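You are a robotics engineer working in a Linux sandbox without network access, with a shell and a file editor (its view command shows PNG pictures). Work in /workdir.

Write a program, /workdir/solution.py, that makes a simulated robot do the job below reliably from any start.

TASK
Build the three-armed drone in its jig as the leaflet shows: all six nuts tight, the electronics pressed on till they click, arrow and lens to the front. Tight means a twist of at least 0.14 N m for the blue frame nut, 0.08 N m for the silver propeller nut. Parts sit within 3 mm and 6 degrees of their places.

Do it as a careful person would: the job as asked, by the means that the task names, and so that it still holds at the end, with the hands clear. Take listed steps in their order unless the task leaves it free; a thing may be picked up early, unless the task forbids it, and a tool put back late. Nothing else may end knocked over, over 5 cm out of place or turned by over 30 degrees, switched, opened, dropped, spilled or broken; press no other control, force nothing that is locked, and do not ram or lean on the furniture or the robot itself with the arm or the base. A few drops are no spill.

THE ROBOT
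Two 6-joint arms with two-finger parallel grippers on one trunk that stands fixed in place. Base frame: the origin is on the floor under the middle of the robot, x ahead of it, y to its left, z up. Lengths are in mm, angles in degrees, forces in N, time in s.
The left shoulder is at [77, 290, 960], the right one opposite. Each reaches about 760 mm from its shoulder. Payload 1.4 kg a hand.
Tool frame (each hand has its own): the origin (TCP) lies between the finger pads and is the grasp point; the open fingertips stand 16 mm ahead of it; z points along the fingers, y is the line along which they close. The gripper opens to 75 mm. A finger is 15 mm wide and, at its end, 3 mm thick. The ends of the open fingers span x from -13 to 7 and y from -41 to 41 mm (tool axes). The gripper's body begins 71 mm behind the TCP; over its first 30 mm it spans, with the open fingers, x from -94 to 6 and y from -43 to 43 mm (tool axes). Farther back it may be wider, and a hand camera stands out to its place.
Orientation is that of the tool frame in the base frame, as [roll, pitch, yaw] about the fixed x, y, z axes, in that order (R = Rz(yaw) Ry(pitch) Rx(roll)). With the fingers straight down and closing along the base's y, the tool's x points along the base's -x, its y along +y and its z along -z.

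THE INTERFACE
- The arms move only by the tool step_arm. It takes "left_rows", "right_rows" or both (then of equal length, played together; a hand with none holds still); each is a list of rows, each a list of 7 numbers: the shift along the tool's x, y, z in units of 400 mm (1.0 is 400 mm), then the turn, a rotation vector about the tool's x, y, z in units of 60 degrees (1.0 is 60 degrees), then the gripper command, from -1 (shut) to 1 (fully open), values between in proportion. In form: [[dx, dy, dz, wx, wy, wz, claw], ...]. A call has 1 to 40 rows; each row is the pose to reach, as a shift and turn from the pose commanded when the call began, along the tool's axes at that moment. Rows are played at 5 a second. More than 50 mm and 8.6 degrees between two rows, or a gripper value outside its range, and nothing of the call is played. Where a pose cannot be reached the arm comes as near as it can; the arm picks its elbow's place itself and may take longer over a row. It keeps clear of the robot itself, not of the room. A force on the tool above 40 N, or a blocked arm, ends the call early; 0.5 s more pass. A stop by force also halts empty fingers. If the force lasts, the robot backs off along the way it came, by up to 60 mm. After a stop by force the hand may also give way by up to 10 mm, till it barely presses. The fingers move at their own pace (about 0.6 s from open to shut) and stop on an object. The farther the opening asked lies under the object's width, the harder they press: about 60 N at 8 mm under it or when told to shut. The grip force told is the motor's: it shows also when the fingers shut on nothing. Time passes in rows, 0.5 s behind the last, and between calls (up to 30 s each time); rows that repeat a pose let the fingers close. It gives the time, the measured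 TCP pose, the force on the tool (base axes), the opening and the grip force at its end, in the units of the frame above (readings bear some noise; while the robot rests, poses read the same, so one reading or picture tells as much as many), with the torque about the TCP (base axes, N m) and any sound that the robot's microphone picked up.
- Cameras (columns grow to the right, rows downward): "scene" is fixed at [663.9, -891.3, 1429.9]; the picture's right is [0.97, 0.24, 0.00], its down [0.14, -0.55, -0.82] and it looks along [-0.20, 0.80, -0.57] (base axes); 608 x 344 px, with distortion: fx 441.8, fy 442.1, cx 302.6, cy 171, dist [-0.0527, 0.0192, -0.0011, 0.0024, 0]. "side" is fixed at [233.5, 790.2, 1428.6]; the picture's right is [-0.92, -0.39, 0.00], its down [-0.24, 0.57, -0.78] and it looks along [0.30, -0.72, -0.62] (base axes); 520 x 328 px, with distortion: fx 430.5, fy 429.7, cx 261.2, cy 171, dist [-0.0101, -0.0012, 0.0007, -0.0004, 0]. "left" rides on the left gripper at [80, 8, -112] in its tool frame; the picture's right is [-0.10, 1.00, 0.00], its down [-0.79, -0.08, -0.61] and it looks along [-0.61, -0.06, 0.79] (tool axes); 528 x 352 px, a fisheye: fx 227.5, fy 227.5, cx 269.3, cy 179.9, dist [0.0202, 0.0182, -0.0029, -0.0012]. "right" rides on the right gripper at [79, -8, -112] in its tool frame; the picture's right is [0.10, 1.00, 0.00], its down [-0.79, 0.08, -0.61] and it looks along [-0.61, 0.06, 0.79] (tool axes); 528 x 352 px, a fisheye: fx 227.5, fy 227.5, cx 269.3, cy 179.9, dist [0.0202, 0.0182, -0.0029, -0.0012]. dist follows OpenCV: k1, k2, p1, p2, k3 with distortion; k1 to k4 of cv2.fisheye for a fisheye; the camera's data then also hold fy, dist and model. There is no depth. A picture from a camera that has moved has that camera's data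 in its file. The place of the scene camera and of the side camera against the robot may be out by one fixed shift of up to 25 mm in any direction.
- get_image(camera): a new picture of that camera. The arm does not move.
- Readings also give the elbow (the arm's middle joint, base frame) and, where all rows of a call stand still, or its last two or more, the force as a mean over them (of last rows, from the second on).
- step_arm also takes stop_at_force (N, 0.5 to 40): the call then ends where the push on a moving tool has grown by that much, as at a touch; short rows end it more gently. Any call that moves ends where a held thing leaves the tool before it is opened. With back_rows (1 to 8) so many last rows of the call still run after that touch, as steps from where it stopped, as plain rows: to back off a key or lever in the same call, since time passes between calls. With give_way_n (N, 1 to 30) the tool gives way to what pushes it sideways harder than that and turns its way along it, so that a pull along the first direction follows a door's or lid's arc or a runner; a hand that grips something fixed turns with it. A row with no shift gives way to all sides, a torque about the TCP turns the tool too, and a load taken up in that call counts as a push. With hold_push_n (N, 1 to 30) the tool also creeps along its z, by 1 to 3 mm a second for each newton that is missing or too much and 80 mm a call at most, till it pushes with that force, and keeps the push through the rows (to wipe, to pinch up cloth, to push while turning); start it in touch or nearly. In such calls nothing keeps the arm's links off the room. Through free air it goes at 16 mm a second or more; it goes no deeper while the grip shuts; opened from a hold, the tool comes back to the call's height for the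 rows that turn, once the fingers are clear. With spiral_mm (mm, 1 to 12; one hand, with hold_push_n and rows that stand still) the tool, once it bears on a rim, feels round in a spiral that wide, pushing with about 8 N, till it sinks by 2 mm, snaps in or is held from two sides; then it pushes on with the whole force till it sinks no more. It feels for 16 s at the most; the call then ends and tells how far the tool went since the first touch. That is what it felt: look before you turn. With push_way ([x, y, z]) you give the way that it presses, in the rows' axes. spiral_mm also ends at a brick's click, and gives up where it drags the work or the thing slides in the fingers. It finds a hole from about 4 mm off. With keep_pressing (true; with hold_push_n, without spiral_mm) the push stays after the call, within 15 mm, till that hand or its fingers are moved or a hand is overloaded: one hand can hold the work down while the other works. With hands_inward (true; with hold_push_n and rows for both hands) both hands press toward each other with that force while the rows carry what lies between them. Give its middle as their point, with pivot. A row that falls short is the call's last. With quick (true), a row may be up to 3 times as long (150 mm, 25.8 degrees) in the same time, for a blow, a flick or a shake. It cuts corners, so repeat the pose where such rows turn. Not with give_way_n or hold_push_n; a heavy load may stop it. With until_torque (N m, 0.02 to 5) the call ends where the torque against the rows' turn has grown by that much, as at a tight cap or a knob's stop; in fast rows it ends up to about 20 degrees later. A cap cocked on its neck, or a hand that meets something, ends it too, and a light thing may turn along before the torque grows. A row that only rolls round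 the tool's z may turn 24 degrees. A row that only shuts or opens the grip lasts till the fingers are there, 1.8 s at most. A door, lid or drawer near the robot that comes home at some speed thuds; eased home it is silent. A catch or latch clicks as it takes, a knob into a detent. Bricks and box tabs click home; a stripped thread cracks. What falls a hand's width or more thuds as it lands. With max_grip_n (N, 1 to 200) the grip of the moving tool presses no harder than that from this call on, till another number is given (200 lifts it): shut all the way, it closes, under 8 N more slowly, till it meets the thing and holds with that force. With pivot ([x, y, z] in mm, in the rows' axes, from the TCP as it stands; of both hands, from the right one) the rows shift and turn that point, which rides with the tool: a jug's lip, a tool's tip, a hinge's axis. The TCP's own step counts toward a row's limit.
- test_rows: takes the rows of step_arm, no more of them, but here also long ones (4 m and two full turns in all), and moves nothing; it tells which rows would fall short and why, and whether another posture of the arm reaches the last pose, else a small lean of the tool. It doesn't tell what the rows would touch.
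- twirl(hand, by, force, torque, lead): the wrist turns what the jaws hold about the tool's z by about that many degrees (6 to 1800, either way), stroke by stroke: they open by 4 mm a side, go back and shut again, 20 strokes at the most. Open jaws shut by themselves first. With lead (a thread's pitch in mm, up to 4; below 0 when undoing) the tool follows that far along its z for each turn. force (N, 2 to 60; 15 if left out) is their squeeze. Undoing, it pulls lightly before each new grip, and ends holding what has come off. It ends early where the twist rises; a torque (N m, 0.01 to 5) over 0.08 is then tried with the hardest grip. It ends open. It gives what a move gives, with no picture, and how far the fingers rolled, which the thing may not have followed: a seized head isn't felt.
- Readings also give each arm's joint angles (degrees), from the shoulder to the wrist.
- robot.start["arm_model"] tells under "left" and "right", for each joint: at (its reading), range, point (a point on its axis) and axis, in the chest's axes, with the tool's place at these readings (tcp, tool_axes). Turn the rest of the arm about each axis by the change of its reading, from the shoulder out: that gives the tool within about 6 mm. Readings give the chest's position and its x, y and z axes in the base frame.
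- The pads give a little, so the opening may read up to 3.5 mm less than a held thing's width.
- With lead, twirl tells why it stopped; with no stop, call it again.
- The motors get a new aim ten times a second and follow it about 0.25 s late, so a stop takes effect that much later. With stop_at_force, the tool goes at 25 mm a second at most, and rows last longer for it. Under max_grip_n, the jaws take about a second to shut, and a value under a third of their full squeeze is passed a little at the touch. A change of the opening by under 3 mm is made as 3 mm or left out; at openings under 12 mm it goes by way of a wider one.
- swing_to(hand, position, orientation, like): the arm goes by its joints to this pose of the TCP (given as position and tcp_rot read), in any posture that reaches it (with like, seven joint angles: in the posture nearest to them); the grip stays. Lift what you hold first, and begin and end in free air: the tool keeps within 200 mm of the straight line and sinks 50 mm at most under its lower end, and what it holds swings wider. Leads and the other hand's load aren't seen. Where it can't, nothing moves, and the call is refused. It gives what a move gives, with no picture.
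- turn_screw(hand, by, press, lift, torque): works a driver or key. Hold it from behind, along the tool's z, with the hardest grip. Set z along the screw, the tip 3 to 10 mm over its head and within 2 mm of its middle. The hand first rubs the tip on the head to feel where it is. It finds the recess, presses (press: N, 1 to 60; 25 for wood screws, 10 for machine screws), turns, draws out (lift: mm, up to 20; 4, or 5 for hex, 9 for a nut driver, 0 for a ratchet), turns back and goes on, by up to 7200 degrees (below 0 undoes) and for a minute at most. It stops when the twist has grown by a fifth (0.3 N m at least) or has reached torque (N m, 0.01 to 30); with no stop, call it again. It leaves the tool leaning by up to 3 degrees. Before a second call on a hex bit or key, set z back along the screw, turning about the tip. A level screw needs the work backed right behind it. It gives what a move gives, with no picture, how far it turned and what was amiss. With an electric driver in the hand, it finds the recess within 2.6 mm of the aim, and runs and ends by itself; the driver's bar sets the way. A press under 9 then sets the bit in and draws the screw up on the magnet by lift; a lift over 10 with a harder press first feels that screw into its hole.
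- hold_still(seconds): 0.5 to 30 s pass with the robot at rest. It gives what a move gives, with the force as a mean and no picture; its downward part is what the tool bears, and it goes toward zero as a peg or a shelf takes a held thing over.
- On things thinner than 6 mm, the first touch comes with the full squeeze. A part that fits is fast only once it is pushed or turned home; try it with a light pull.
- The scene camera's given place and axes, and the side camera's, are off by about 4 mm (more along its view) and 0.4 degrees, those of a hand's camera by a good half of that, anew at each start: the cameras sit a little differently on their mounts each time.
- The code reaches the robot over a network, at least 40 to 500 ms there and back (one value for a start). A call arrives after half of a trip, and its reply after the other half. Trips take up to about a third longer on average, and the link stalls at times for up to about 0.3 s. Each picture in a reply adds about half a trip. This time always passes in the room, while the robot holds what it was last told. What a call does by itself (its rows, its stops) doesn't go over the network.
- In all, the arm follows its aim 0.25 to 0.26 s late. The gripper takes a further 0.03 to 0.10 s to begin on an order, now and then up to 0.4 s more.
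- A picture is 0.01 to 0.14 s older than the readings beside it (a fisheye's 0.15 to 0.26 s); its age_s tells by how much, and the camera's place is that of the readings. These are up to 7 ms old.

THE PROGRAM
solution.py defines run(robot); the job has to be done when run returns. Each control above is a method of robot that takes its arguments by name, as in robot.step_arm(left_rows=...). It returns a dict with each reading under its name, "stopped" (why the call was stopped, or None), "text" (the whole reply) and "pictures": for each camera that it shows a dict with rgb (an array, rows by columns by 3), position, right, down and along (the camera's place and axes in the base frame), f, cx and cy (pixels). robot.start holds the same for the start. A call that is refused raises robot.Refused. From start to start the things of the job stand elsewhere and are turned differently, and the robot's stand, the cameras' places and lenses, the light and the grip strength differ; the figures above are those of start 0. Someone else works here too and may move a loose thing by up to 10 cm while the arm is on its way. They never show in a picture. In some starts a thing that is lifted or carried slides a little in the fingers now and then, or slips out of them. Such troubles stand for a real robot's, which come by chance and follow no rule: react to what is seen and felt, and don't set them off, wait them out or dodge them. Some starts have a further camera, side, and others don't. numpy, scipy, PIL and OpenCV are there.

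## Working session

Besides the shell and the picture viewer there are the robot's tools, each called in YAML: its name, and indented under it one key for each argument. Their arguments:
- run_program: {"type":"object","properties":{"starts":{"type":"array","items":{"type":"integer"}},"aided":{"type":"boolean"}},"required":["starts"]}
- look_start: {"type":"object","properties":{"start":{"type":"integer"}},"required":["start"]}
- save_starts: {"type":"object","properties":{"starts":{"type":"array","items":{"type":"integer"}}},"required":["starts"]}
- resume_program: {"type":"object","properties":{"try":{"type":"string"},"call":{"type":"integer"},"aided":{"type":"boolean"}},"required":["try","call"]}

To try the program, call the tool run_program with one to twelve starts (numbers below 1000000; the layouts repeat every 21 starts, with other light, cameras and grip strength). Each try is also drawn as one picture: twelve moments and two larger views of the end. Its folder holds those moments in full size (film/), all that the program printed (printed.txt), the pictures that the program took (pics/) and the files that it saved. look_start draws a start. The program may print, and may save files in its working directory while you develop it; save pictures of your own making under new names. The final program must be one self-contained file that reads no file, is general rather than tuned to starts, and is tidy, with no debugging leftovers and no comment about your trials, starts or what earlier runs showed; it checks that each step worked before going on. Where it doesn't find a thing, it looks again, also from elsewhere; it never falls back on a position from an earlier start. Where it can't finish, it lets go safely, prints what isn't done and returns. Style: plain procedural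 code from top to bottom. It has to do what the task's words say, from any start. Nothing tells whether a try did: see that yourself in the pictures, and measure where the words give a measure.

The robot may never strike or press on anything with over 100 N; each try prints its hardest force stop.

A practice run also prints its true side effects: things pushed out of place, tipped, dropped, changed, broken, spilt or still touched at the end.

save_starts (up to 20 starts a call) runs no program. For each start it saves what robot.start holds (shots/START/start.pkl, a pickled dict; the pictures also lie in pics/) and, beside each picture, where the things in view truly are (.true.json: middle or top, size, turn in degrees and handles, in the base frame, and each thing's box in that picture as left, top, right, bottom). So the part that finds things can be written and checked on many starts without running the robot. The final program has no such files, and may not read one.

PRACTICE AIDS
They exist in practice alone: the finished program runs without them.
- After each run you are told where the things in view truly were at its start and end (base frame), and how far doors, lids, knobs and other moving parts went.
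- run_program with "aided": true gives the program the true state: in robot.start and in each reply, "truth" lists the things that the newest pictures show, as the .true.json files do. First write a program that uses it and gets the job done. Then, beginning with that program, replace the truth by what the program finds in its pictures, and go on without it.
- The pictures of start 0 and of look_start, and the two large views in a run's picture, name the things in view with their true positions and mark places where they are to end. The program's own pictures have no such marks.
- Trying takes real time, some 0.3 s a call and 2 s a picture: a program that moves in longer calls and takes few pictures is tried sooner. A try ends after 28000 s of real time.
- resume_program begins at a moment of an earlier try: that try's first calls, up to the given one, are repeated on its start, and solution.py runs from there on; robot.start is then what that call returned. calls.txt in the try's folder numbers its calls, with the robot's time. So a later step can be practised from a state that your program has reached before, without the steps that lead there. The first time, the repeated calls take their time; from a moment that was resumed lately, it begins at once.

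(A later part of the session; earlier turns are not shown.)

run_program:
  starts: [21,22,23,25,26,30,34,35,50,80,81,33]
  aided: true

```text
start 21: the program ran to its end; ended at 2224 s after 950 calls; force stops 0; side effects: none; picture: runs/051_start21/film.png
truly, at the start (base frame, mm): motor arm middle [349.0, -254.0, 764.0], turned -105.0 degrees; orange propeller middle [556.0, -216.0, 746.0], turned 111.0 degrees; motor arm middle [423.0, -230.0, 764.0], turned -88.0 degrees; orange propeller middle [608.0, -314.0, 746.0], turned -2.0 degrees; motor arm middle [469.0, -222.0, 764.0], turned -90.0 degrees; orange propeller middle [489.0, -362.0, 744.0], turned -12.0 degrees; upper frame plate middle [711.0, 297.0, 760.0], turned -105.0 degrees; blue frame nut middle [425.0, 155.0, 748.0], turned -6.0 degrees; blue frame nut middle [338.0, 118.0, 748.0], turned -95.0 degrees; blue frame nut middle [363.0, 173.0, 748.0], turned -94.0 degrees; silver propeller nut middle [536.0, -98.0, 751.0], turned -99.0 degrees; silver propeller nut middle [568.0, -138.0, 751.0], turned 36.0 degrees; silver propeller nut middle [678.0, 97.0, 751.0], turned 160.0 degrees; flight controller middle [410.0, 349.0, 749.0], turned 18.0 degrees; flight battery middle [443.0, 225.0, 751.0], turned -77.0 degrees; nose camera middle [348.0, -105.0, 752.0], turned 141.0 degrees
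truly, at the end (base frame, mm): motor arm middle [476.0, 100.0, 795.0], turned 89.0 degrees; orange propeller middle [556.0, -216.0, 746.0], turned 111.0 degrees; motor arm middle [477.0, -51.0, 795.0], turned -88.0 degrees; orange propeller middle [608.0, -314.0, 746.0], turned -2.0 degrees; motor arm middle [571.0, 23.0, 795.0], turned -1.0 degrees; orange propeller middle [489.0, -362.0, 744.0], turned -12.0 degrees; upper frame plate middle [468.0, 24.0, 801.0], turned -90.0 degrees; blue frame nut middle [539.0, 24.0, 792.0], turned -104.0 degrees; blue frame nut middle [475.0, -19.0, 792.0], turned -170.0 degrees; blue frame nut middle [476.0, 69.0, 792.0], turned 173.0 degrees; silver propeller nut middle [413.0, 100.0, 751.0], turned -84.0 degrees; silver propeller nut middle [568.0, -138.0, 751.0], turned 36.0 degrees; silver propeller nut middle [678.0, 97.0, 751.0], turned 160.0 degrees; flight controller middle [477.0, 24.0, 793.0], turned -90.0 degrees; flight battery middle [433.0, 24.0, 795.0], turned -90.0 degrees; nose camera middle [394.0, 30.0, 797.0], turned -91.0 degrees
Setback: the drone does not look as it should.
Setback: the right arm is held up.
Setback: the GPS is not on its seat.
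Setback: the GPS, tipped by (0, 90, 0) is not where it was.
Setback: the GPS is not where it was.
Setback: the GPS, tipped by (0, 90, 0) is not where it was.
Not done: GPS, propeller, propeller, propeller, propeller nut, propeller nut, propeller nut.

start 22: the program ran to its end; ended at 2603 s after 1062 calls; force stops 0; side effects: none; picture: runs/051_start22/film.png
truly, at the start (base frame, mm): motor arm middle [329.0, -199.0, 764.0], turned -82.0 degrees; orange propeller middle [506.0, -125.0, 746.0], turned -166.0 degrees; motor arm middle [395.0, -236.0, 764.0], turned -101.0 degrees; orange propeller middle [575.0, -191.0, 746.0], turned -20.0 degrees; motor arm middle [479.0, -223.0, 764.0], turned -83.0 degrees; orange propeller middle [513.0, -356.0, 745.0], turned 150.0 degrees; upper frame plate middle [428.0, 351.0, 764.0], turned 23.0 degrees; blue frame nut middle [327.0, 198.0, 748.0], turned -113.0 degrees; blue frame nut middle [329.0, 30.0, 748.0], turned -68.0 degrees; blue frame nut middle [388.0, 122.0, 748.0], turned -108.0 degrees; silver propeller nut middle [580.0, -58.0, 751.0], turned -80.0 degrees; silver propeller nut middle [608.0, -101.0, 751.0], turned -21.0 degrees; silver propeller nut middle [668.0, 4.0, 751.0], turned -54.0 degrees; flight controller middle [554.0, 268.0, 749.0], turned -74.0 degrees; flight battery middle [572.0, 165.0, 751.0], turned -56.0 degrees; nose camera middle [355.0, -49.0, 752.0], turned 174.0 degrees
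truly, at the end (base frame, mm): motor arm middle [570.0, 23.0, 795.0], turned -1.0 degrees; orange propeller middle [477.0, 150.0, 804.0], turned 44.0 degrees; motor arm middle [476.0, -51.0, 795.0], turned -88.0 degrees; orange propeller middle [620.0, 22.0, 804.0], turned 126.0 degrees; motor arm middle [476.0, 100.0, 795.0], turned 90.0 degrees; orange propeller middle [478.0, -101.0, 804.0], turned -135.0 degrees; upper frame plate middle [468.0, 24.0, 801.0], turned -90.0 degrees; blue frame nut middle [476.0, 69.0, 792.0], turned 55.0 degrees; blue frame nut middle [475.0, -19.0, 792.0], turned 154.0 degrees; blue frame nut middle [539.0, 24.0, 792.0], turned 136.0 degrees; silver propeller nut middle [478.0, -101.0, 818.0], turned -76.0 degrees; silver propeller nut middle [621.0, 22.0, 818.0], turned -22.0 degrees; silver propeller nut middle [476.0, 150.0, 818.0], turned 94.0 degrees; flight controller middle [477.0, 24.0, 793.0], turned -90.0 degrees; flight battery middle [433.0, 24.0, 795.0], turned -90.0 degrees; nose camera middle [394.0, 31.0, 797.0], turned -91.0 degrees
The drone is built.

start 23: the program ran to its end; ended at 2603 s after 1232 calls; force stops 0; side effects: none; picture: runs/051_start23/film.png
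truly, at the start (base frame, mm): motor arm middle [342.0, -163.0, 764.0], turned -89.0 degrees; orange propeller middle [517.0, -132.0, 746.0], turned -171.0 degrees; motor arm middle [407.0, -227.0, 764.0], turned -90.0 degrees; orange propeller middle [424.0, -345.0, 746.0], turned -21.0 degrees; motor arm middle [532.0, -231.0, 764.0], turned -75.0 degrees; orange propeller middle [687.0, -94.0, 746.0], turned 47.0 degrees; upper frame plate middle [428.0, 247.0, 764.0], turned -2.0 degrees; blue frame nut middle [383.0, 99.0, 748.0], turned -58.0 degrees; blue frame nut middle [317.0, 142.0, 748.0], turned -95.0 degrees; blue frame nut middle [352.0, -4.0, 748.0], turned -77.0 degrees; silver propeller nut middle [586.0, -25.0, 751.0], turned -84.0 degrees; silver propeller nut middle [546.0, -63.0, 751.0], turned -124.0 degrees; silver propeller nut middle [610.0, -114.0, 751.0], turned -92.0 degrees; flight controller middle [616.0, 340.0, 749.0], turned -139.0 degrees; flight battery middle [659.0, 129.0, 751.0], turned -133.0 degrees; nose camera middle [532.0, 136.0, 752.0], turned -163.0 degrees
truly, at the end (base frame, mm): motor arm middle [477.0, 100.0, 795.0], turned 89.0 degrees; orange propeller middle [477.0, 150.0, 804.0], turned 44.0 degrees; motor arm middle [476.0, -51.0, 795.0], turned -89.0 degrees; orange propeller middle [476.0, -101.0, 804.0], turned 44.0 degrees; motor arm middle [571.0, 24.0, 795.0], turned -1.0 degrees; orange propeller middle [621.0, 24.0, 804.0], turned -55.0 degrees; upper frame plate middle [468.0, 24.0, 801.0], turned -91.0 degrees; blue frame nut middle [475.0, -19.0, 792.0], turned -108.0 degrees; blue frame nut middle [539.0, 24.0, 792.0], turned -100.0 degrees; blue frame nut middle [476.0, 69.0, 792.0], turned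 -124.0 degrees; silver propeller nut middle [478.0, 150.0, 818.0], turned 110.0 degrees; silver propeller nut middle [476.0, -101.0, 818.0], turned -91.0 degrees; silver propeller nut middle [621.0, 23.0, 818.0], turned -92.0 degrees; flight controller middle [477.0, 24.0, 793.0], turned -90.0 degrees; flight battery middle [433.0, 25.0, 795.0], turned -91.0 degrees; nose camera middle [394.0, 31.0, 797.0], turned -91.0 degrees
Setback: something near the propeller has been moved.
The drone is built.

start 25: the program ran to its end; ended at 2560 s after 1156 calls; force stops 0; side effects: none; picture: runs/051_start25/film.png
truly, at the start (base frame, mm): motor arm middle [337.0, -318.0, 764.0], turned -106.0 degrees; orange propeller middle [671.0, -255.0, 746.0], turned -139.0 degrees; motor arm middle [406.0, -285.0, 764.0], turned -91.0 degrees; orange propeller middle [742.0, -330.0, 744.0], turned 12.0 degrees; motor arm middle [463.0, -323.0, 764.0], turned -84.0 degrees; orange propeller middle [520.0, -276.0, 746.0], turned 104.0 degrees; upper frame plate middle [407.0, 200.0, 766.0], turned -46.0 degrees; blue frame nut middle [387.0, 74.0, 748.0], turned 141.0 degrees; blue frame nut middle [325.0, 38.0, 748.0], turned -83.0 degrees; blue frame nut middle [373.0, -82.0, 748.0], turned -26.0 degrees; silver propeller nut middle [599.0, -130.0, 751.0], turned -105.0 degrees; silver propeller nut middle [575.0, -212.0, 751.0], turned -91.0 degrees; silver propeller nut middle [542.0, -165.0, 751.0], turned 99.0 degrees; flight controller middle [618.0, 36.0, 749.0], turned -86.0 degrees; flight battery middle [590.0, 168.0, 751.0], turned 148.0 degrees; nose camera middle [469.0, -423.0, 752.0], turned 71.0 degrees
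truly, at the end (base frame, mm): motor arm middle [571.0, -77.0, 795.0], turned -2.0 degrees; orange propeller middle [476.0, -201.0, 804.0], turned -136.0 degrees; motor arm middle [475.0, -151.0, 795.0], turned -89.0 degrees; orange propeller middle [622.0, -78.0, 804.0], turned -7.0 degrees; motor arm middle [477.0, 0.0, 795.0], turned 89.0 degrees; orange propeller middle [478.0, 51.0, 804.0], turned -87.0 degrees; upper frame plate middle [468.0, -76.0, 801.0], turned -91.0 degrees; blue frame nut middle [475.0, -119.0, 792.0], turned 99.0 degrees; blue frame nut middle [475.0, -31.0, 792.0], turned -35.0 degrees; blue frame nut middle [539.0, -76.0, 792.0], turned -109.0 degrees; silver propeller nut middle [478.0, 51.0, 818.0], turned -142.0 degrees; silver propeller nut middle [621.0, -78.0, 818.0], turned -76.0 degrees; silver propeller nut middle [476.0, -201.0, 818.0], turned 174.0 degrees; flight controller middle [477.0, -76.0, 793.0], turned -91.0 degrees; flight battery middle [433.0, -75.0, 795.0], turned 89.0 degrees; nose camera middle [394.0, -69.0, 797.0], turned -90.0 degrees
Setback: the fingers stop on something beside the frame nut.
The drone is built.

start 26: the program ran to its end; ended at 2389 s after 1029 calls; force stops 0; side effects: none; picture: runs/051_start26/film.png
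truly, at the start (base frame, mm): motor arm middle [341.0, -192.0, 764.0], turned -95.0 degrees; orange propeller middle [698.0, -22.0, 746.0], turned 149.0 degrees; motor arm middle [427.0, -256.0, 764.0], turned -86.0 degrees; orange propeller middle [556.0, -315.0, 746.0], turned -118.0 degrees; motor arm middle [484.0, -236.0, 764.0], turned 93.0 degrees; orange propeller middle [665.0, -188.0, 746.0], turned 4.0 degrees; upper frame plate middle [402.0, 331.0, 766.0], turned -23.0 degrees; blue frame nut middle [371.0, 153.0, 748.0], turned -96.0 degrees; blue frame nut middle [330.0, 96.0, 748.0], turned -170.0 degrees; blue frame nut middle [359.0, 51.0, 748.0], turned -85.0 degrees; silver propeller nut middle [577.0, -60.0, 751.0], turned -7.0 degrees; silver propeller nut middle [574.0, -105.0, 751.0], turned -117.0 degrees; silver propeller nut middle [661.0, 49.0, 751.0], turned -81.0 degrees; flight controller middle [328.0, -66.0, 749.0], turned -177.0 degrees; flight battery middle [678.0, 121.0, 751.0], turned 168.0 degrees; nose camera middle [410.0, -151.0, 752.0], turned 77.0 degrees
truly, at the end (base frame, mm): motor arm middle [571.0, 23.0, 795.0], turned -2.0 degrees; orange propeller middle [477.0, -102.0, 804.0], turned 44.0 degrees; motor arm middle [476.0, -51.0, 795.0], turned -88.0 degrees; orange propeller middle [621.0, 22.0, 804.0], turned -61.0 degrees; motor arm middle [476.0, 100.0, 795.0], turned 89.0 degrees; orange propeller middle [478.0, 150.0, 804.0], turned 44.0 degrees; upper frame plate middle [468.0, 25.0, 801.0], turned -90.0 degrees; blue frame nut middle [539.0, 24.0, 792.0], turned 151.0 degrees; blue frame nut middle [476.0, 69.0, 792.0], turned 10.0 degrees; blue frame nut middle [475.0, -19.0, 792.0], turned -12.0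 degrees; silver propeller nut middle [477.0, 150.0, 818.0], turned -37.0 degrees; silver propeller nut middle [478.0, -101.0, 818.0], turned -83.0 degrees; silver propeller nut middle [621.0, 22.0, 818.0], turned 23.0 degrees; flight controller middle [477.0, 25.0, 793.0], turned -91.0 degrees; flight battery middle [433.0, 25.0, 795.0], turned 89.0 degrees; nose camera middle [394.0, 31.0, 797.0], turned -90.0 degrees
Setback: something near the frame nut has been moved.
The drone is built.

start 30: the program ran to its end; ended at 2804 s after 1328 calls; force stops 0; side effects: none; picture: runs/051_start30/film.png
truly, at the start (base frame, mm): motor arm middle [330.0, -243.0, 764.0], turned -98.0 degrees; orange propeller middle [690.0, 20.0, 746.0], turned 77.0 degrees; motor arm middle [404.0, -283.0, 764.0], turned -97.0 degrees; orange propeller middle [422.0, -424.0, 746.0], turned -3.0 degrees; motor arm middle [475.0, -274.0, 764.0], turned -76.0 degrees; orange propeller middle [609.0, -264.0, 746.0], turned 44.0 degrees; upper frame plate middle [433.0, 240.0, 768.0], turned -90.0 degrees; blue frame nut middle [380.0, 116.0, 748.0], turned 117.0 degrees; blue frame nut middle [350.0, -22.0, 748.0], turned -71.0 degrees; blue frame nut middle [392.0, 57.0, 748.0], turned -102.0 degrees; silver propeller nut middle [552.0, -141.0, 751.0], turned 19.0 degrees; silver propeller nut middle [588.0, -169.0, 751.0], turned -75.0 degrees; silver propeller nut middle [620.0, -131.0, 751.0], turned -56.0 degrees; flight controller middle [602.0, 51.0, 749.0], turned -86.0 degrees; flight battery middle [717.0, 289.0, 750.0], turned 58.0 degrees; nose camera middle [532.0, 82.0, 752.0], turned -114.0 degrees
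truly, at the end (base frame, mm): motor arm middle [475.0, -101.0, 795.0], turned -89.0 degrees; orange propeller middle [621.0, -30.0, 804.0], turned -168.0 degrees; motor arm middle [570.0, -28.0, 795.0], turned -3.0 degrees; orange propeller middle [476.0, -151.0, 804.0], turned -151.0 degrees; motor arm middle [476.0, 51.0, 795.0], turned 89.0 degrees; orange propeller middle [477.0, 101.0, 804.0], turned 62.0 degrees; upper frame plate middle [468.0, -25.0, 801.0], turned -91.0 degrees; blue frame nut middle [539.0, -26.0, 792.0], turned 88.0 degrees; blue frame nut middle [475.0, -69.0, 792.0], turned 16.0 degrees; blue frame nut middle [475.0, 19.0, 792.0], turned 148.0 degrees; silver propeller nut middle [476.0, -151.0, 818.0], turned 63.0 degrees; silver propeller nut middle [621.0, -30.0, 818.0], turned -91.0 degrees; silver propeller nut middle [477.0, 101.0, 818.0], turned -57.0 degrees; flight controller middle [477.0, -25.0, 793.0], turned -91.0 degrees; flight battery middle [433.0, -25.0, 795.0], turned 90.0 degrees; nose camera middle [394.0, -18.0, 797.0], turned -90.0 degrees
Setback: the frame nut does not go onto its seat.
Setback: the frame nut does not go onto its seat.
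Setback: the propeller does not go onto its seat.
Setback: the fingers lost the propeller nut.
Setback: the fingers lost the propeller nut.
Setback: the fingers lost the propeller nut.
Setback: the fingers lost the propeller nut.
Setback: the fingers lost the propeller nut.
The drone is built.

start 34: the program ran to its end; ended at 2441 s after 1049 calls; force stops 0; side effects: none; picture: runs/051_start34/film.png
truly, at the start (base frame, mm): motor arm middle [328.0, -279.0, 764.0], turned -83.0 degrees; orange propeller middle [441.0, -214.0, 746.0], turned 1.0 degrees; motor arm middle [407.0, -306.0, 764.0], turned -77.0 degrees; orange propeller middle [700.0, -328.0, 745.0], turned 27.0 degrees; motor arm middle [532.0, -285.0, 764.0], turned -92.0 degrees; orange propeller middle [522.0, -468.0, 744.0], turned 170.0 degrees; upper frame plate middle [519.0, 273.0, 760.0], turned 25.0 degrees; blue frame nut middle [382.0, 5.0, 748.0], turned -44.0 degrees; blue frame nut middle [383.0, -93.0, 748.0], turned -96.0 degrees; blue frame nut middle [338.0, -1.0, 748.0], turned -108.0 degrees; silver propeller nut middle [613.0, -141.0, 751.0], turned -70.0 degrees; silver propeller nut middle [590.0, -263.0, 751.0], turned -121.0 degrees; silver propeller nut middle [650.0, -124.0, 751.0], turned 106.0 degrees; flight controller middle [699.0, -41.0, 749.0], turned -40.0 degrees; flight battery middle [550.0, 122.0, 751.0], turned -48.0 degrees; nose camera middle [340.0, -136.0, 752.0], turned 1.0 degrees
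truly, at the end (base frame, mm): motor arm middle [571.0, -77.0, 795.0], turned -1.0 degrees; orange propeller middle [476.0, 51.0, 804.0], turned 130.0 degrees; motor arm middle [476.0, 1.0, 795.0], turned 90.0 degrees; orange propeller middle [622.0, -78.0, 804.0], turned 180.0 degrees; motor arm middle [475.0, -151.0, 795.0], turned -90.0 degrees; orange propeller middle [476.0, -201.0, 804.0], turned -138.0 degrees; upper frame plate middle [468.0, -75.0, 801.0], turned -91.0 degrees; blue frame nut middle [475.0, -119.0, 792.0], turned -74.0 degrees; blue frame nut middle [539.0, -76.0, 792.0], turned 11.0 degrees; blue frame nut middle [476.0, -31.0, 792.0], turned -91.0 degrees; silver propeller nut middle [621.0, -78.0, 818.0], turned -87.0 degrees; silver propeller nut middle [476.0, 51.0, 818.0], turned -75.0 degrees; silver propeller nut middle [476.0, -201.0, 818.0], turned -153.0 degrees; flight controller middle [477.0, -75.0, 793.0], turned -90.0 degrees; flight battery middle [433.0, -75.0, 795.0], turned -91.0 degrees; nose camera middle [394.0, -69.0, 797.0], turned -91.0 degrees
Setback: the propeller nut is not where it was.
The drone is built.

start 35: the program ran to its end; ended at 2708 s after 1176 calls; force stops 0; side effects: none; picture: runs/051_start35/film.png
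truly, at the start (base frame, mm): motor arm middle [339.0, -146.0, 764.0], turned -107.0 degrees; orange propeller middle [431.0, -346.0, 746.0], turned 158.0 degrees; motor arm middle [404.0, -226.0, 764.0], turned -88.0 degrees; orange propeller middle [564.0, -170.0, 746.0], turned -166.0 degrees; motor arm middle [473.0, -204.0, 764.0], turned -93.0 degrees; orange propeller middle [680.0, 92.0, 746.0], turned 111.0 degrees; upper frame plate middle [515.0, 336.0, 765.0], turned -4.0 degrees; blue frame nut middle [342.0, 170.0, 748.0], turned -112.0 degrees; blue frame nut middle [390.0, 147.0, 748.0], turned 54.0 degrees; blue frame nut middle [356.0, -53.0, 748.0], turned -78.0 degrees; silver propeller nut middle [536.0, -105.0, 751.0], turned -73.0 degrees; silver propeller nut middle [647.0, -105.0, 751.0], turned -68.0 degrees; silver propeller nut middle [656.0, -63.0, 751.0], turned -77.0 degrees; flight controller middle [655.0, -194.0, 749.0], turned 117.0 degrees; flight battery middle [678.0, 224.0, 751.0], turned 105.0 degrees; nose camera middle [705.0, -63.0, 750.0], turned -37.0 degrees
truly, at the end (base frame, mm): motor arm middle [571.0, 24.0, 795.0], turned -1.0 degrees; orange propeller middle [477.0, -101.0, 804.0], turned -59.0 degrees; motor arm middle [477.0, 100.0, 795.0], turned 89.0 degrees; orange propeller middle [478.0, 150.0, 804.0], turned -135.0 degrees; motor arm middle [476.0, -51.0, 795.0], turned -88.0 degrees; orange propeller middle [621.0, 22.0, 804.0], turned -54.0 degrees; upper frame plate middle [468.0, 25.0, 801.0], turned -91.0 degrees; blue frame nut middle [476.0, 69.0, 792.0], turned 65.0 degrees; blue frame nut middle [539.0, 24.0, 792.0], turned -62.0 degrees; blue frame nut middle [475.0, -19.0, 792.0],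 turned 1.0 degrees; silver propeller nut middle [478.0, 150.0, 818.0], turned -132.0 degrees; silver propeller nut middle [621.0, 23.0, 818.0], turned -68.0 degrees; silver propeller nut middle [478.0, -101.0, 818.0], turned -75.0 degrees; flight controller middle [477.0, 25.0, 793.0], turned -91.0 degrees; flight battery middle [433.0, 25.0, 795.0], turned 90.0 degrees; nose camera middle [394.0, 31.0, 797.0], turned -91.0 degrees
Setback: the propeller nut is not where it was.
The drone is built.

start 50: the program ran to its end; ended at 1075 s after 551 calls; force stops 0; side effects: none; picture: runs/051_start50/film.png
truly, at the start (base frame, mm): motor arm middle [491.0, -201.0, 764.0], turned -38.0 degrees; orange propeller middle [674.0, -184.0, 744.0], turned 84.0 degrees; motor arm middle [557.0, -174.0, 764.0], turned -46.0 degrees; orange propeller middle [698.0, 43.0, 746.0], turned -53.0 degrees; motor arm middle [579.0, -98.0, 764.0], turned -54.0 degrees; orange propeller middle [391.0, -86.0, 746.0], turned 90.0 degrees; upper frame plate middle [264.0, 424.0, 760.0], turned -49.0 degrees; blue frame nut middle [181.0, 111.0, 748.0], turned -44.0 degrees; blue frame nut middle [303.0, 3.0, 748.0], turned -65.0 degrees; blue frame nut middle [261.0, -23.0, 748.0], turned -13.0 degrees; silver propeller nut middle [523.0, 26.0, 751.0], turned -44.0 degrees; silver propeller nut middle [579.0, -7.0, 751.0], turned -42.0 degrees; silver propeller nut middle [595.0, 135.0, 751.0], turned -77.0 degrees; flight controller middle [431.0, 197.0, 749.0], turned -127.0 degrees; flight battery middle [397.0, 269.0, 751.0], turned 0.0 degrees; nose camera middle [252.0, 126.0, 752.0], turned -87.0 degrees
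truly, at the end (base frame, mm): motor arm middle [442.0, 17.0, 795.0], turned -45.0 degrees; orange propeller middle [674.0, -184.0, 744.0], turned 84.0 degrees; motor arm middle [337.0, 126.0, 795.0], turned 133.0 degrees; orange propeller middle [698.0, 43.0, 746.0], turned -53.0 degrees; motor arm middle [457.0, 138.0, 795.0], turned 44.0 degrees; orange propeller middle [391.0, -86.0, 746.0], turned 90.0 degrees; upper frame plate middle [384.0, 66.0, 801.0], turned -46.0 degrees; blue frame nut middle [181.0, 111.0, 748.0], turned -44.0 degrees; blue frame nut middle [420.0, 40.0, 792.0], turned -71.0 degrees; blue frame nut middle [358.0, 102.0, 792.0], turned -77.0 degrees; silver propeller nut middle [465.0, 248.0, 751.0], turned 60.0 degrees; silver propeller nut middle [579.0, -7.0, 751.0], turned -42.0 degrees; silver propeller nut middle [595.0, 135.0, 751.0], turned -77.0 degrees; flight controller middle [431.0, 197.0, 749.0], turned -127.0 degrees; flight battery middle [397.0, 269.0, 751.0], turned 0.0 degrees; nose camera middle [252.0, 126.0, 752.0], turned -87.0 degrees
Setback: the arm slipped out of the fingers.
Setback: the arm slipped out of the fingers.
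Setback: the fingers do not get round the frame nut.
Setback: the fingers do not get round the frame nut.
Setback: the fingers do not get round the frame nut.
Setback: the fingers do not get round the frame nut.
Setback: the fingers do not get round the frame nut.
Setback: the fingers do not get round the frame nut.
Not done: frame nut, battery, controller, camera, receiver, antenna, GPS, propeller, propeller, propeller, propeller nut, propeller nut, propeller nut.

start 80: the program ran to its end; ended at 980 s after 380 calls; force stops 0; side effects: none; picture: runs/051_start80/film.png
truly, at the start (base frame, mm): motor arm middle [375.0, -192.0, 764.0], turned -97.0 degrees; orange propeller middle [736.0, -125.0, 746.0], turned 179.0 degrees; motor arm middle [444.0, -150.0, 764.0], turned -85.0 degrees; orange propeller middle [619.0, -250.0, 746.0], turned -121.0 degrees; motor arm middle [541.0, -218.0, 764.0], turned -96.0 degrees; orange propeller middle [747.0, -12.0, 746.0], turned 68.0 degrees; upper frame plate middle [498.0, 390.0, 765.0], turned 133.0 degrees; blue frame nut middle [386.0, 240.0, 748.0], turned -110.0 degrees; blue frame nut middle [475.0, 182.0, 748.0], turned -77.0 degrees; blue frame nut middle [457.0, 227.0, 748.0], turned -169.0 degrees; silver propeller nut middle [587.0, -17.0, 751.0], turned -65.0 degrees; silver propeller nut middle [511.0, -89.0, 751.0], turned -83.0 degrees; silver propeller nut middle [644.0, 9.0, 751.0], turned -55.0 degrees; flight controller middle [594.0, -86.0, 749.0], turned -170.0 degrees; flight battery middle [646.0, 290.0, 751.0], turned -120.0 degrees; nose camera middle [384.0, 74.0, 752.0], turned 117.0 degrees
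truly, at the end (base frame, mm): motor arm middle [526.0, 150.0, 795.0], turned 89.0 degrees; orange propeller middle [736.0, -125.0, 746.0], turned 179.0 degrees; motor arm middle [525.0, -2.0, 795.0], turned -90.0 degrees; orange propeller middle [619.0, -250.0, 746.0], turned -121.0 degrees; motor arm middle [621.0, 74.0, 795.0], turned 0.0 degrees; orange propeller middle [434.0, -187.0, 746.0], turned 51.0 degrees; upper frame plate middle [498.0, 390.0, 765.0], turned 133.0 degrees; blue frame nut middle [386.0, 240.0, 748.0], turned -110.0 degrees; blue frame nut middle [475.0, 182.0, 748.0], turned -77.0 degrees; blue frame nut middle [457.0, 227.0, 748.0], turned -169.0 degrees; silver propeller nut middle [449.0, 154.0, 751.0], turned -49.0 degrees; silver propeller nut middle [406.0, 30.0, 751.0], turned 114.0 degrees; silver propeller nut middle [409.0, 112.0, 751.0], turned -43.0 degrees; flight controller middle [386.0, 150.0, 749.0], turned -149.0 degrees; flight battery middle [646.0, 290.0, 751.0], turned -120.0 degrees; nose camera middle [384.0, 74.0, 752.0], turned 117.0 degrees
Setback: something near the arm has been moved.
Setback: no way to reach the plate.
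Setback: no way to reach the plate.
Setback: no way to reach the plate.
Setback: no way to reach the plate.
Setback: no way to reach the plate.
Setback: no way to reach the plate.
Not done: plate, frame nut, frame nut, frame nut, battery, controller, camera, receiver, antenna, GPS, propeller, propeller, propeller, propeller nut, propeller nut, propeller nut.

start 81: the program ran to its end; ended at 2941 s after 1373 calls; force stops 0; side effects: none; picture: runs/051_start81/film.png
truly, at the start (base frame, mm): motor arm middle [461.0, 86.0, 764.0], turned -32.0 degrees; orange propeller middle [659.0, 272.0, 746.0], turned -41.0 degrees; motor arm middle [557.0, 104.0, 764.0], turned -46.0 degrees; orange propeller middle [802.0, 248.0, 746.0], turned 152.0 degrees; motor arm middle [629.0, 195.0, 764.0], turned -18.0 degrees; orange propeller middle [705.0, 93.0, 746.0], turned -143.0 degrees; upper frame plate middle [122.0, 518.0, 760.0], turned 151.0 degrees; blue frame nut middle [246.0, 357.0, 748.0], turned -16.0 degrees; blue frame nut middle [331.0, 184.0, 748.0], turned -59.0 degrees; blue frame nut middle [266.0, 279.0, 748.0], turned -71.0 degrees; silver propeller nut middle [473.0, 435.0, 751.0], turned -40.0 degrees; silver propeller nut middle [551.0, 366.0, 751.0], turned -48.0 degrees; silver propeller nut middle [565.0, 451.0, 751.0], turned -25.0 degrees; flight controller middle [295.0, 337.0, 749.0], turned 148.0 degrees; flight battery middle [340.0, 524.0, 751.0], turned 53.0 degrees; nose camera middle [353.0, 232.0, 752.0], turned 73.0 degrees
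truly, at the end (base frame, mm): motor arm middle [373.0, 373.0, 795.0], turned 133.0 degrees; orange propeller middle [515.0, 231.0, 804.0], turned 18.0 degrees; motor arm middle [478.0, 266.0, 795.0], turned -43.0 degrees; orange propeller middle [338.0, 410.0, 804.0], turned -93.0 degrees; motor arm middle [492.0, 385.0, 795.0], turned 44.0 degrees; orange propeller middle [528.0, 420.0, 804.0], turned -45.0 degrees; upper frame plate middle [420.0, 313.0, 801.0], turned -45.0 degrees; blue frame nut middle [470.0, 363.0, 792.0], turned -81.0 degrees; blue frame nut middle [394.0, 350.0, 792.0], turned -86.0 degrees; blue frame nut middle [455.0, 287.0, 792.0], turned -100.0 degrees; silver propeller nut middle [515.0, 231.0, 818.0], turned 1.0 degrees; silver propeller nut middle [528.0, 420.0, 818.0], turned -37.0 degrees; silver propeller nut middle [339.0, 410.0, 818.0], turned 2.0 degrees; flight controller middle [426.0, 319.0, 793.0], turned -46.0 degrees; flight battery middle [395.0, 288.0, 795.0], turned -45.0 degrees; nose camera middle [363.0, 265.0, 798.0], turned -45.0 degrees
Setback: the fingers did not close on the arm.
Setback: the fingers did not close on the propeller.
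Not done: a click of the electronics, a click of the electronics.

start 33: the program ran to its end; ended at 2593 s after 1081 calls; force stops 0; side effects: none; picture: runs/051_start33/film.png
truly, at the start (base frame, mm): motor arm middle [348.0, -227.0, 764.0], turned -104.0 degrees; orange propeller middle [339.0, -93.0, 746.0], turned 3.0 degrees; motor arm middle [412.0, -218.0, 764.0], turned -88.0 degrees; orange propeller middle [639.0, -129.0, 746.0], turned 87.0 degrees; motor arm middle [555.0, -246.0, 764.0], turned -72.0 degrees; orange propeller middle [529.0, -364.0, 744.0], turned 169.0 degrees; upper frame plate middle [427.0, 290.0, 768.0], turned -7.0 degrees; blue frame nut middle [362.0, 173.0, 748.0], turned 130.0 degrees; blue frame nut middle [414.0, 130.0, 748.0], turned -65.0 degrees; blue frame nut middle [378.0, 49.0, 748.0], turned -64.0 degrees; silver propeller nut middle [548.0, -86.0, 751.0], turned -52.0 degrees; silver propeller nut middle [613.0, -39.0, 751.0], turned -145.0 degrees; silver propeller nut middle [668.0, 52.0, 751.0], turned 150.0 degrees; flight controller middle [603.0, 193.0, 749.0], turned -69.0 degrees; flight battery middle [360.0, -28.0, 751.0], turned -20.0 degrees; nose camera middle [324.0, 248.0, 752.0], turned -51.0 degrees
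truly, at the end (base frame, mm): motor arm middle [571.0, 23.0, 795.0], turned -2.0 degrees; orange propeller middle [480.0, 150.0, 804.0], turned 89.0 degrees; motor arm middle [476.0, -51.0, 795.0], turned -88.0 degrees; orange propeller middle [620.0, 22.0, 804.0], turned -48.0 degrees; motor arm middle [478.0, 100.0, 795.0], turned 87.0 degrees; orange propeller middle [478.0, -100.0, 804.0], turned -120.0 degrees; upper frame plate middle [468.0, 25.0, 801.0], turned -90.0 degrees; blue frame nut middle [476.0, 69.0, 792.0], turned 45.0 degrees; blue frame nut middle [475.0, -19.0, 792.0], turned 155.0 degrees; blue frame nut middle [539.0, 24.0, 792.0], turned -72.0 degrees; silver propeller nut middle [478.0, -101.0, 818.0], turned 142.0 degrees; silver propeller nut middle [621.0, 22.0, 818.0], turned -161.0 degrees; silver propeller nut middle [481.0, 150.0, 818.0], turned -153.0 degrees; flight controller middle [477.0, 25.0, 793.0], turned -91.0 degrees; flight battery middle [433.0, 25.0, 795.0], turned 89.0 degrees; nose camera middle [394.0, 31.0, 797.0], turned -91.0 degrees
Setback: the fingers stop on something beside the frame nut.
Setback: the fingers stop on something beside the frame nut.
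Setback: the fingers stop on something beside the frame nut.
Setback: the frame nut is not where it was.
The drone is built.
```

```bash
cd /workdir; python dev/sm.py 051 21 50 80 81 30 33 2>&1 | cut -c1-260 | head -200; wc src/*.py
```

```text
== 051_start21  hard prop nut R2(stage)
 0@64 t161: arm R3(stage) arm L4... ck0.77
 1@105 t264: arm R2........ ck0.78
 2@145 t338: arm R4(stage) arm L0.... ck0.73
 3@191 t443: plate L-2....... ck0.63
 4@230 t522: frame nut L4~... tip0.58.W. stroke L195 2285 free 0.02 [0.09 0. 0.22 0.39 0.38]
 5@296 t713: frame nut R3~~.... tip0.69. stroke R195 2340 free 0.02 [0.02 0.13 0.19 0.3 0.31]
 6@365 t901: frame nut L1... tip-0.02.W. stroke L55 2450 free 0.02 [0.09 0.12 0.24 0.15 0.32]
 7@501 t1234: battery L3~~...ppp <snap 529>p ck0.72
 8@534 t1296: controller L-2...pppp <snap 564>p ck0.84
 9@569 t1373: camera L3...pppp <snap 610>p ck0.63
 10@617 t1477: receiver L-5(stage) receiver L-1.~...pppp <snap 669>p ck0.76
 11@674 t1604: antenna R3.....pppp <snap 710>p ck0.74
 12@717 t1688: GPS R-1....~.~.~..~....~.~.... [!drone does not look as it should 791] [!right arm is held up 794] ADRIFT GPS, tipped by (0, 180, 0) R-17(stage){0,180,0)right-16.58False(0,165,54,2.5}~ GPS L3...........ppppppp. ck0.25 ck0.25 ck0.25 ck0.25 [!GPS 
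 TIME 2476.21 cpu 157.67 sim 2223.4
== 051_start30  hard COMB
 0@62 t146: arm R1..... ck0.67
 1@93 t203: arm R4.... ck0.71
 2@121 t247: arm R4(stage) arm R1.... ck0.69
 3@165 t332: plate L5..... ck0.65
 4@196 t381: frame nut L3.. tip-0.16.W. stroke L195 2260 free 0.04 [0.1 0.01 0.21 0.25 0.39]
 5@260 t544: frame nut R3~~.... tip-0.07.W. stroke R195 2275 free 0.04 [0.01 0.19 0.21 0.3 0.49]
 6@329 t723: frame nut R1... tip2.08.W..W..W.~.. tip2.56.W..W..W. [!frame nut does not go onto its seat 382] frame nut R1.. tip0.15.W..W..W.... tip0.01.W..W..W. [!frame nut does not go onto its seat 442] frame nut R1.. tip1.46.W..W..W.... tip-0.33.W. stroke R7
 7@579 t1271: battery L-3~.~.pppp <snap 606>p ck0.8
 8@611 t1328: controller L-5...pppp <snap 641>p ck0.87
 9@646 t1388: camera L2.. <blocked 672>pppp <snap 679>p ck0.65
 10@686 t1458: receiver L-2..~.pppp <snap 718>p ck0.68
 11@723 t1519: antenna L4...... ck0.63 ck0.65 TOPpppp <snap 772>p
 12@776 t1606: GPS L3.....pppp <snap 810>p ck0.77
 13@815 t1667: prop R-2~.~..... ck0.77
 14@849 t1727: prop R1~~.... ck0.8
 15@877 t1777: prop L-9(stage){0,180,50,4} prop L-8~ ADRIFT..~................... [!propeller does not go onto its seat 970] COMB prop L-2~.... ck0.7
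 16@1016 t2067: prop nut R0.... tip1.41.W. stroke L195 2220 free 0.04 [ 0.04 -0.08 0.3 0.15 0.25] ck0.89
 17@1082 t2241: prop nut R2... tip2.34. stroke R195 2185 free 0.03 [ 0.03 0.01 -0.02 0.43 0.17] ck0.87
 18@1141 t2390: prop nut R0... tip1.46.W. stroke R85 ADRIFT <left the tool 1176> [!fingers lost propeller nut 1178] ck0.17 ck0.49 ck0.78 stroke R85 <left the tool 1198> [!fingers lost propeller nut 1200] ck0.57 ck0.62 stroke R85 <left the tool 1235> [!fingers 
 TIME 3632.0 cpu 177.7 sim 2803.6
== 051_start33  hard prop nut L-1(stage) hard prop nut R2(stage)
 0@80 t187: arm R0... ck0.65
 1@105 t237: arm R2...... ck0.66
 2@139 t294: arm L0.... ck0.72
 3@169 t353: plate L4..... ck0.72
 4@200 t408: frame nut L4... tip0.5.W. stroke L195 2275 free 0.02 [0.07 0.21 0.25 0.11 0.37]
 5@263 t590: frame nut L2... tip0.26.W..W. stroke R195 2330 free 0.04 [0.12 0.13 0.22 0.29 0.47]
 6@334 t784: frame nut L-7 [!fingers stop on something beside frame nut 341] frame nut R-10(stage){0,0,52,2.5} [!fingers stop on something beside frame nut 352] frame nut R-12(stage){0,0,52,2.5} [!fingers stop on something beside frame nut 364] frame nut R-15(
 7@492 t1225: battery L2...pppp <snap 521>p ck0.63
 8@526 t1288: controller L-3....pppp <snap 559>p ck0.91
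 9@564 t1356: camera L3...pppp <snap 599>p ck0.52
 10@606 t1441: receiver L-1.~...pppp <snap 639>p ck0.64
 11@644 t1510: antenna L1......ppp <snap 684>p ck0.71
 12@691 t1598: GPS L3~....pppp <snap 722>p ck0.79
 13@727 t1659: prop L1............ ck0.79
 14@779 t1752: prop R2~.... ck0.78
 15@807 t1805: prop R-12(stage){1,-30,46,4} prop L-3~...... ck0.78
 16@857 t1916: prop nut L3... tip1.17.W. stroke L195 2220 free 0.03 [ 0.01 0.02 -0.02 0.29 0.23] ck0.87
 17@919 t2078: prop nut R3... tip1.04.W. stroke R195 2200 free 0.02 [ 0.02 0.06 -0.01 0.37 0.3 ] ck0.84 ck0.84 ck0.84 ck0.86
 18@987 t2270: prop nut R0.... tip1.83.W. stroke L95 2225 free 0.03 [0.15 0.39 0.09 0.11 0.29] ck0.69
 TIME 3234.23 cpu 153.53 sim 2593.1
== 051_start50  hard prop nut L2(stage)
 0@73 t175: arm R2 <left the tool 82> [!arm slipped out of fingers 84] arm R2...... ck0.75
 1@121 t260: arm R2..... ck0.7
 2@152 t313: arm L-5 <left the tool 165> [!arm slipped out of fingers 167] arm L-6.... ck0.73
 3@200 t407: plate L-2..... ck0.68
 4@234 t464: frame nut L5... tip0.5.W. stroke L195 2275 free 0.03 [0.12 0.25 0.14 0.08 0.31]
 5@304 t638: frame nut L3~... tip0.34.W..W. stroke L195 2260 free 0.04 [ 0.08 -0.01 0.33 0.05 0.29]
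 6@374 t820: frame nut L-9(stage){0,225,48,5.5} [!fingers do not get round frame nut 397] <blocked 400> frame nut L-11(stage){0,225,50,5.5} [!fingers do not get round frame nut 427] <blocked 430> frame nut R-15(stage){0,135,50,5.5} [!fingers do not get round f
 TIME 1096.09 cpu 70.97 sim 1075.2
== 051_start80  hard COMB hard prop nut R1(stage) hard prop nut R5(stage) hard prop nut R-2(stage) hard COMB hard controller R3(stage) hard COMB hard COMB hard COMB hard COMB hard COMB hard COMB hard prop R-26(stage){0,0,54,2.5}
 0@243 t646: arm R4(stage) arm L3... ck0.73
 1@283 t741: arm R0..... ck0.64
 2@314 t806: arm R3(stage) arm L1 [!something near arm has been moved 335] arm L0...... ck0.7
 3@374 t948: [!no way to reach plate 374] [!no way to reach plate 378] [!no way to reach plate 378] [!no way to reach plate 378] [!no way to reach plate 378] [!no way to reach plate 378]
 TIME 896.91 cpu 95.44 sim 980.1
== 051_start81  hard COMB hard prop nut L3(stage) hard COMB hard prop L-24(stage){0,180,54,2.5} hard arm L1(stage) hard COMB hard prop nut L5(stage) hard camera L5(stage) hard prop nut L5(stage)
 0@202 t469: arm L-5 [!fingers did not close on arm 211] arm L3(stage) arm L4... ck0.72
 1@254 t574: arm L3~.... ck0.62
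 2@282 t630: arm L2.... ck0.7
 3@310 t682: plate L-2(stage) plate L3...... ck0.67
 4@360 t787: frame nut L5.... tip0.77.W. stroke L195 2365 free 0.04 [0.06 0.06 0. 0.25 0.27]
 5@429 t958: frame nut L4.. tip-0.39.W. stroke L195 2340 free 0.04 [0.31 0.12 0.23 0.13 0.37]
 6@493 t1115: frame nut L3... tip0.79.W. stroke L155 2255 free 0.03 [0.14 0.12 0.19 0.43 0.48]
 7@564 t1289: battery L3....pppp <snap 596>p ck0.8
 8@601 t1357: controller L2(stage) controller L0....ppppp <snap 652>p ck0.92
 9@657 t1475: camera L3..~.. ck0.66 ck0.66 TOPpp <blocked 702>p ck0.71 TOPpp <blocked 722>p ck0.79 TOPpppppppppp ck0.76 TOPpppppppppp
 10@765 t1677: receiver L-1~....ppppppp. ck0.73 ck0.72 TOPpppp <snap 818>p
 11@820 t1778: antenna L5........ ck0.78 ck0.72 TOPpppppp <blocked 876>p ck0.75 TOPppp <blocked 897>p ck0.62 TOPpppppppppp ck0 ck0.85 TOPpp <blocked 938>p ck0.85 TOPpppppppppp ck0.75 TOPpppppppppp
 12@981 t2075: GPS L4...pppp <snap 1008>p ck0.76
 13@1013 t2128: prop L2.... ck0.74
 14@1045 t2184: prop L-3................. ck0.7
 15@1112 t2297: prop L-13(stage){1,225,50,4} <left the tool 1120> [!fingers did not close on propeller 1123] prop, tipped by (90, 0, 0) L-11(stage){90,0,0)left-11.27False(24,180,50,7.5} prop L-2~.... ck0.83
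 16@1182 t2432: prop nut L5.. tip2.03.W. stroke L195 2215 free 0.04 [0.01 0.01 0.12 0.25 0.19] ck0.83
 17@1242 t2589: prop nut L4... tip0.6. stroke L195 2220 free 0.01 [0. 0. 0.25 0.06 0.26] ck0.94
 18@1303 t2755: prop nut L3.... tip2.6.W. stroke L195 2235 free 0.03 [0.19 0.16 0.1 0.1 0.17] ck0.88
 TIME 3480.83 cpu 182.61 sim 2940.7
    57    174   1366 src/a_base.py
    79    504   3976 src/b_solids.py
   129   1187   7651 src/c_models.py
   238   1788  13312 src/d_vision.py
    75    593   3803 src/e_kinematics.py
   251   1562  12310 src/f_motion.py
   188   1477  11079 src/g_finding.py
   463   3895  28327 src/h_planning.py
   441   3417  25594 src/i_handling.py
   119    742   5892 src/j_survey.py
   298   1752  13946 src/k_build.py
  2338  17091 127256 total
```

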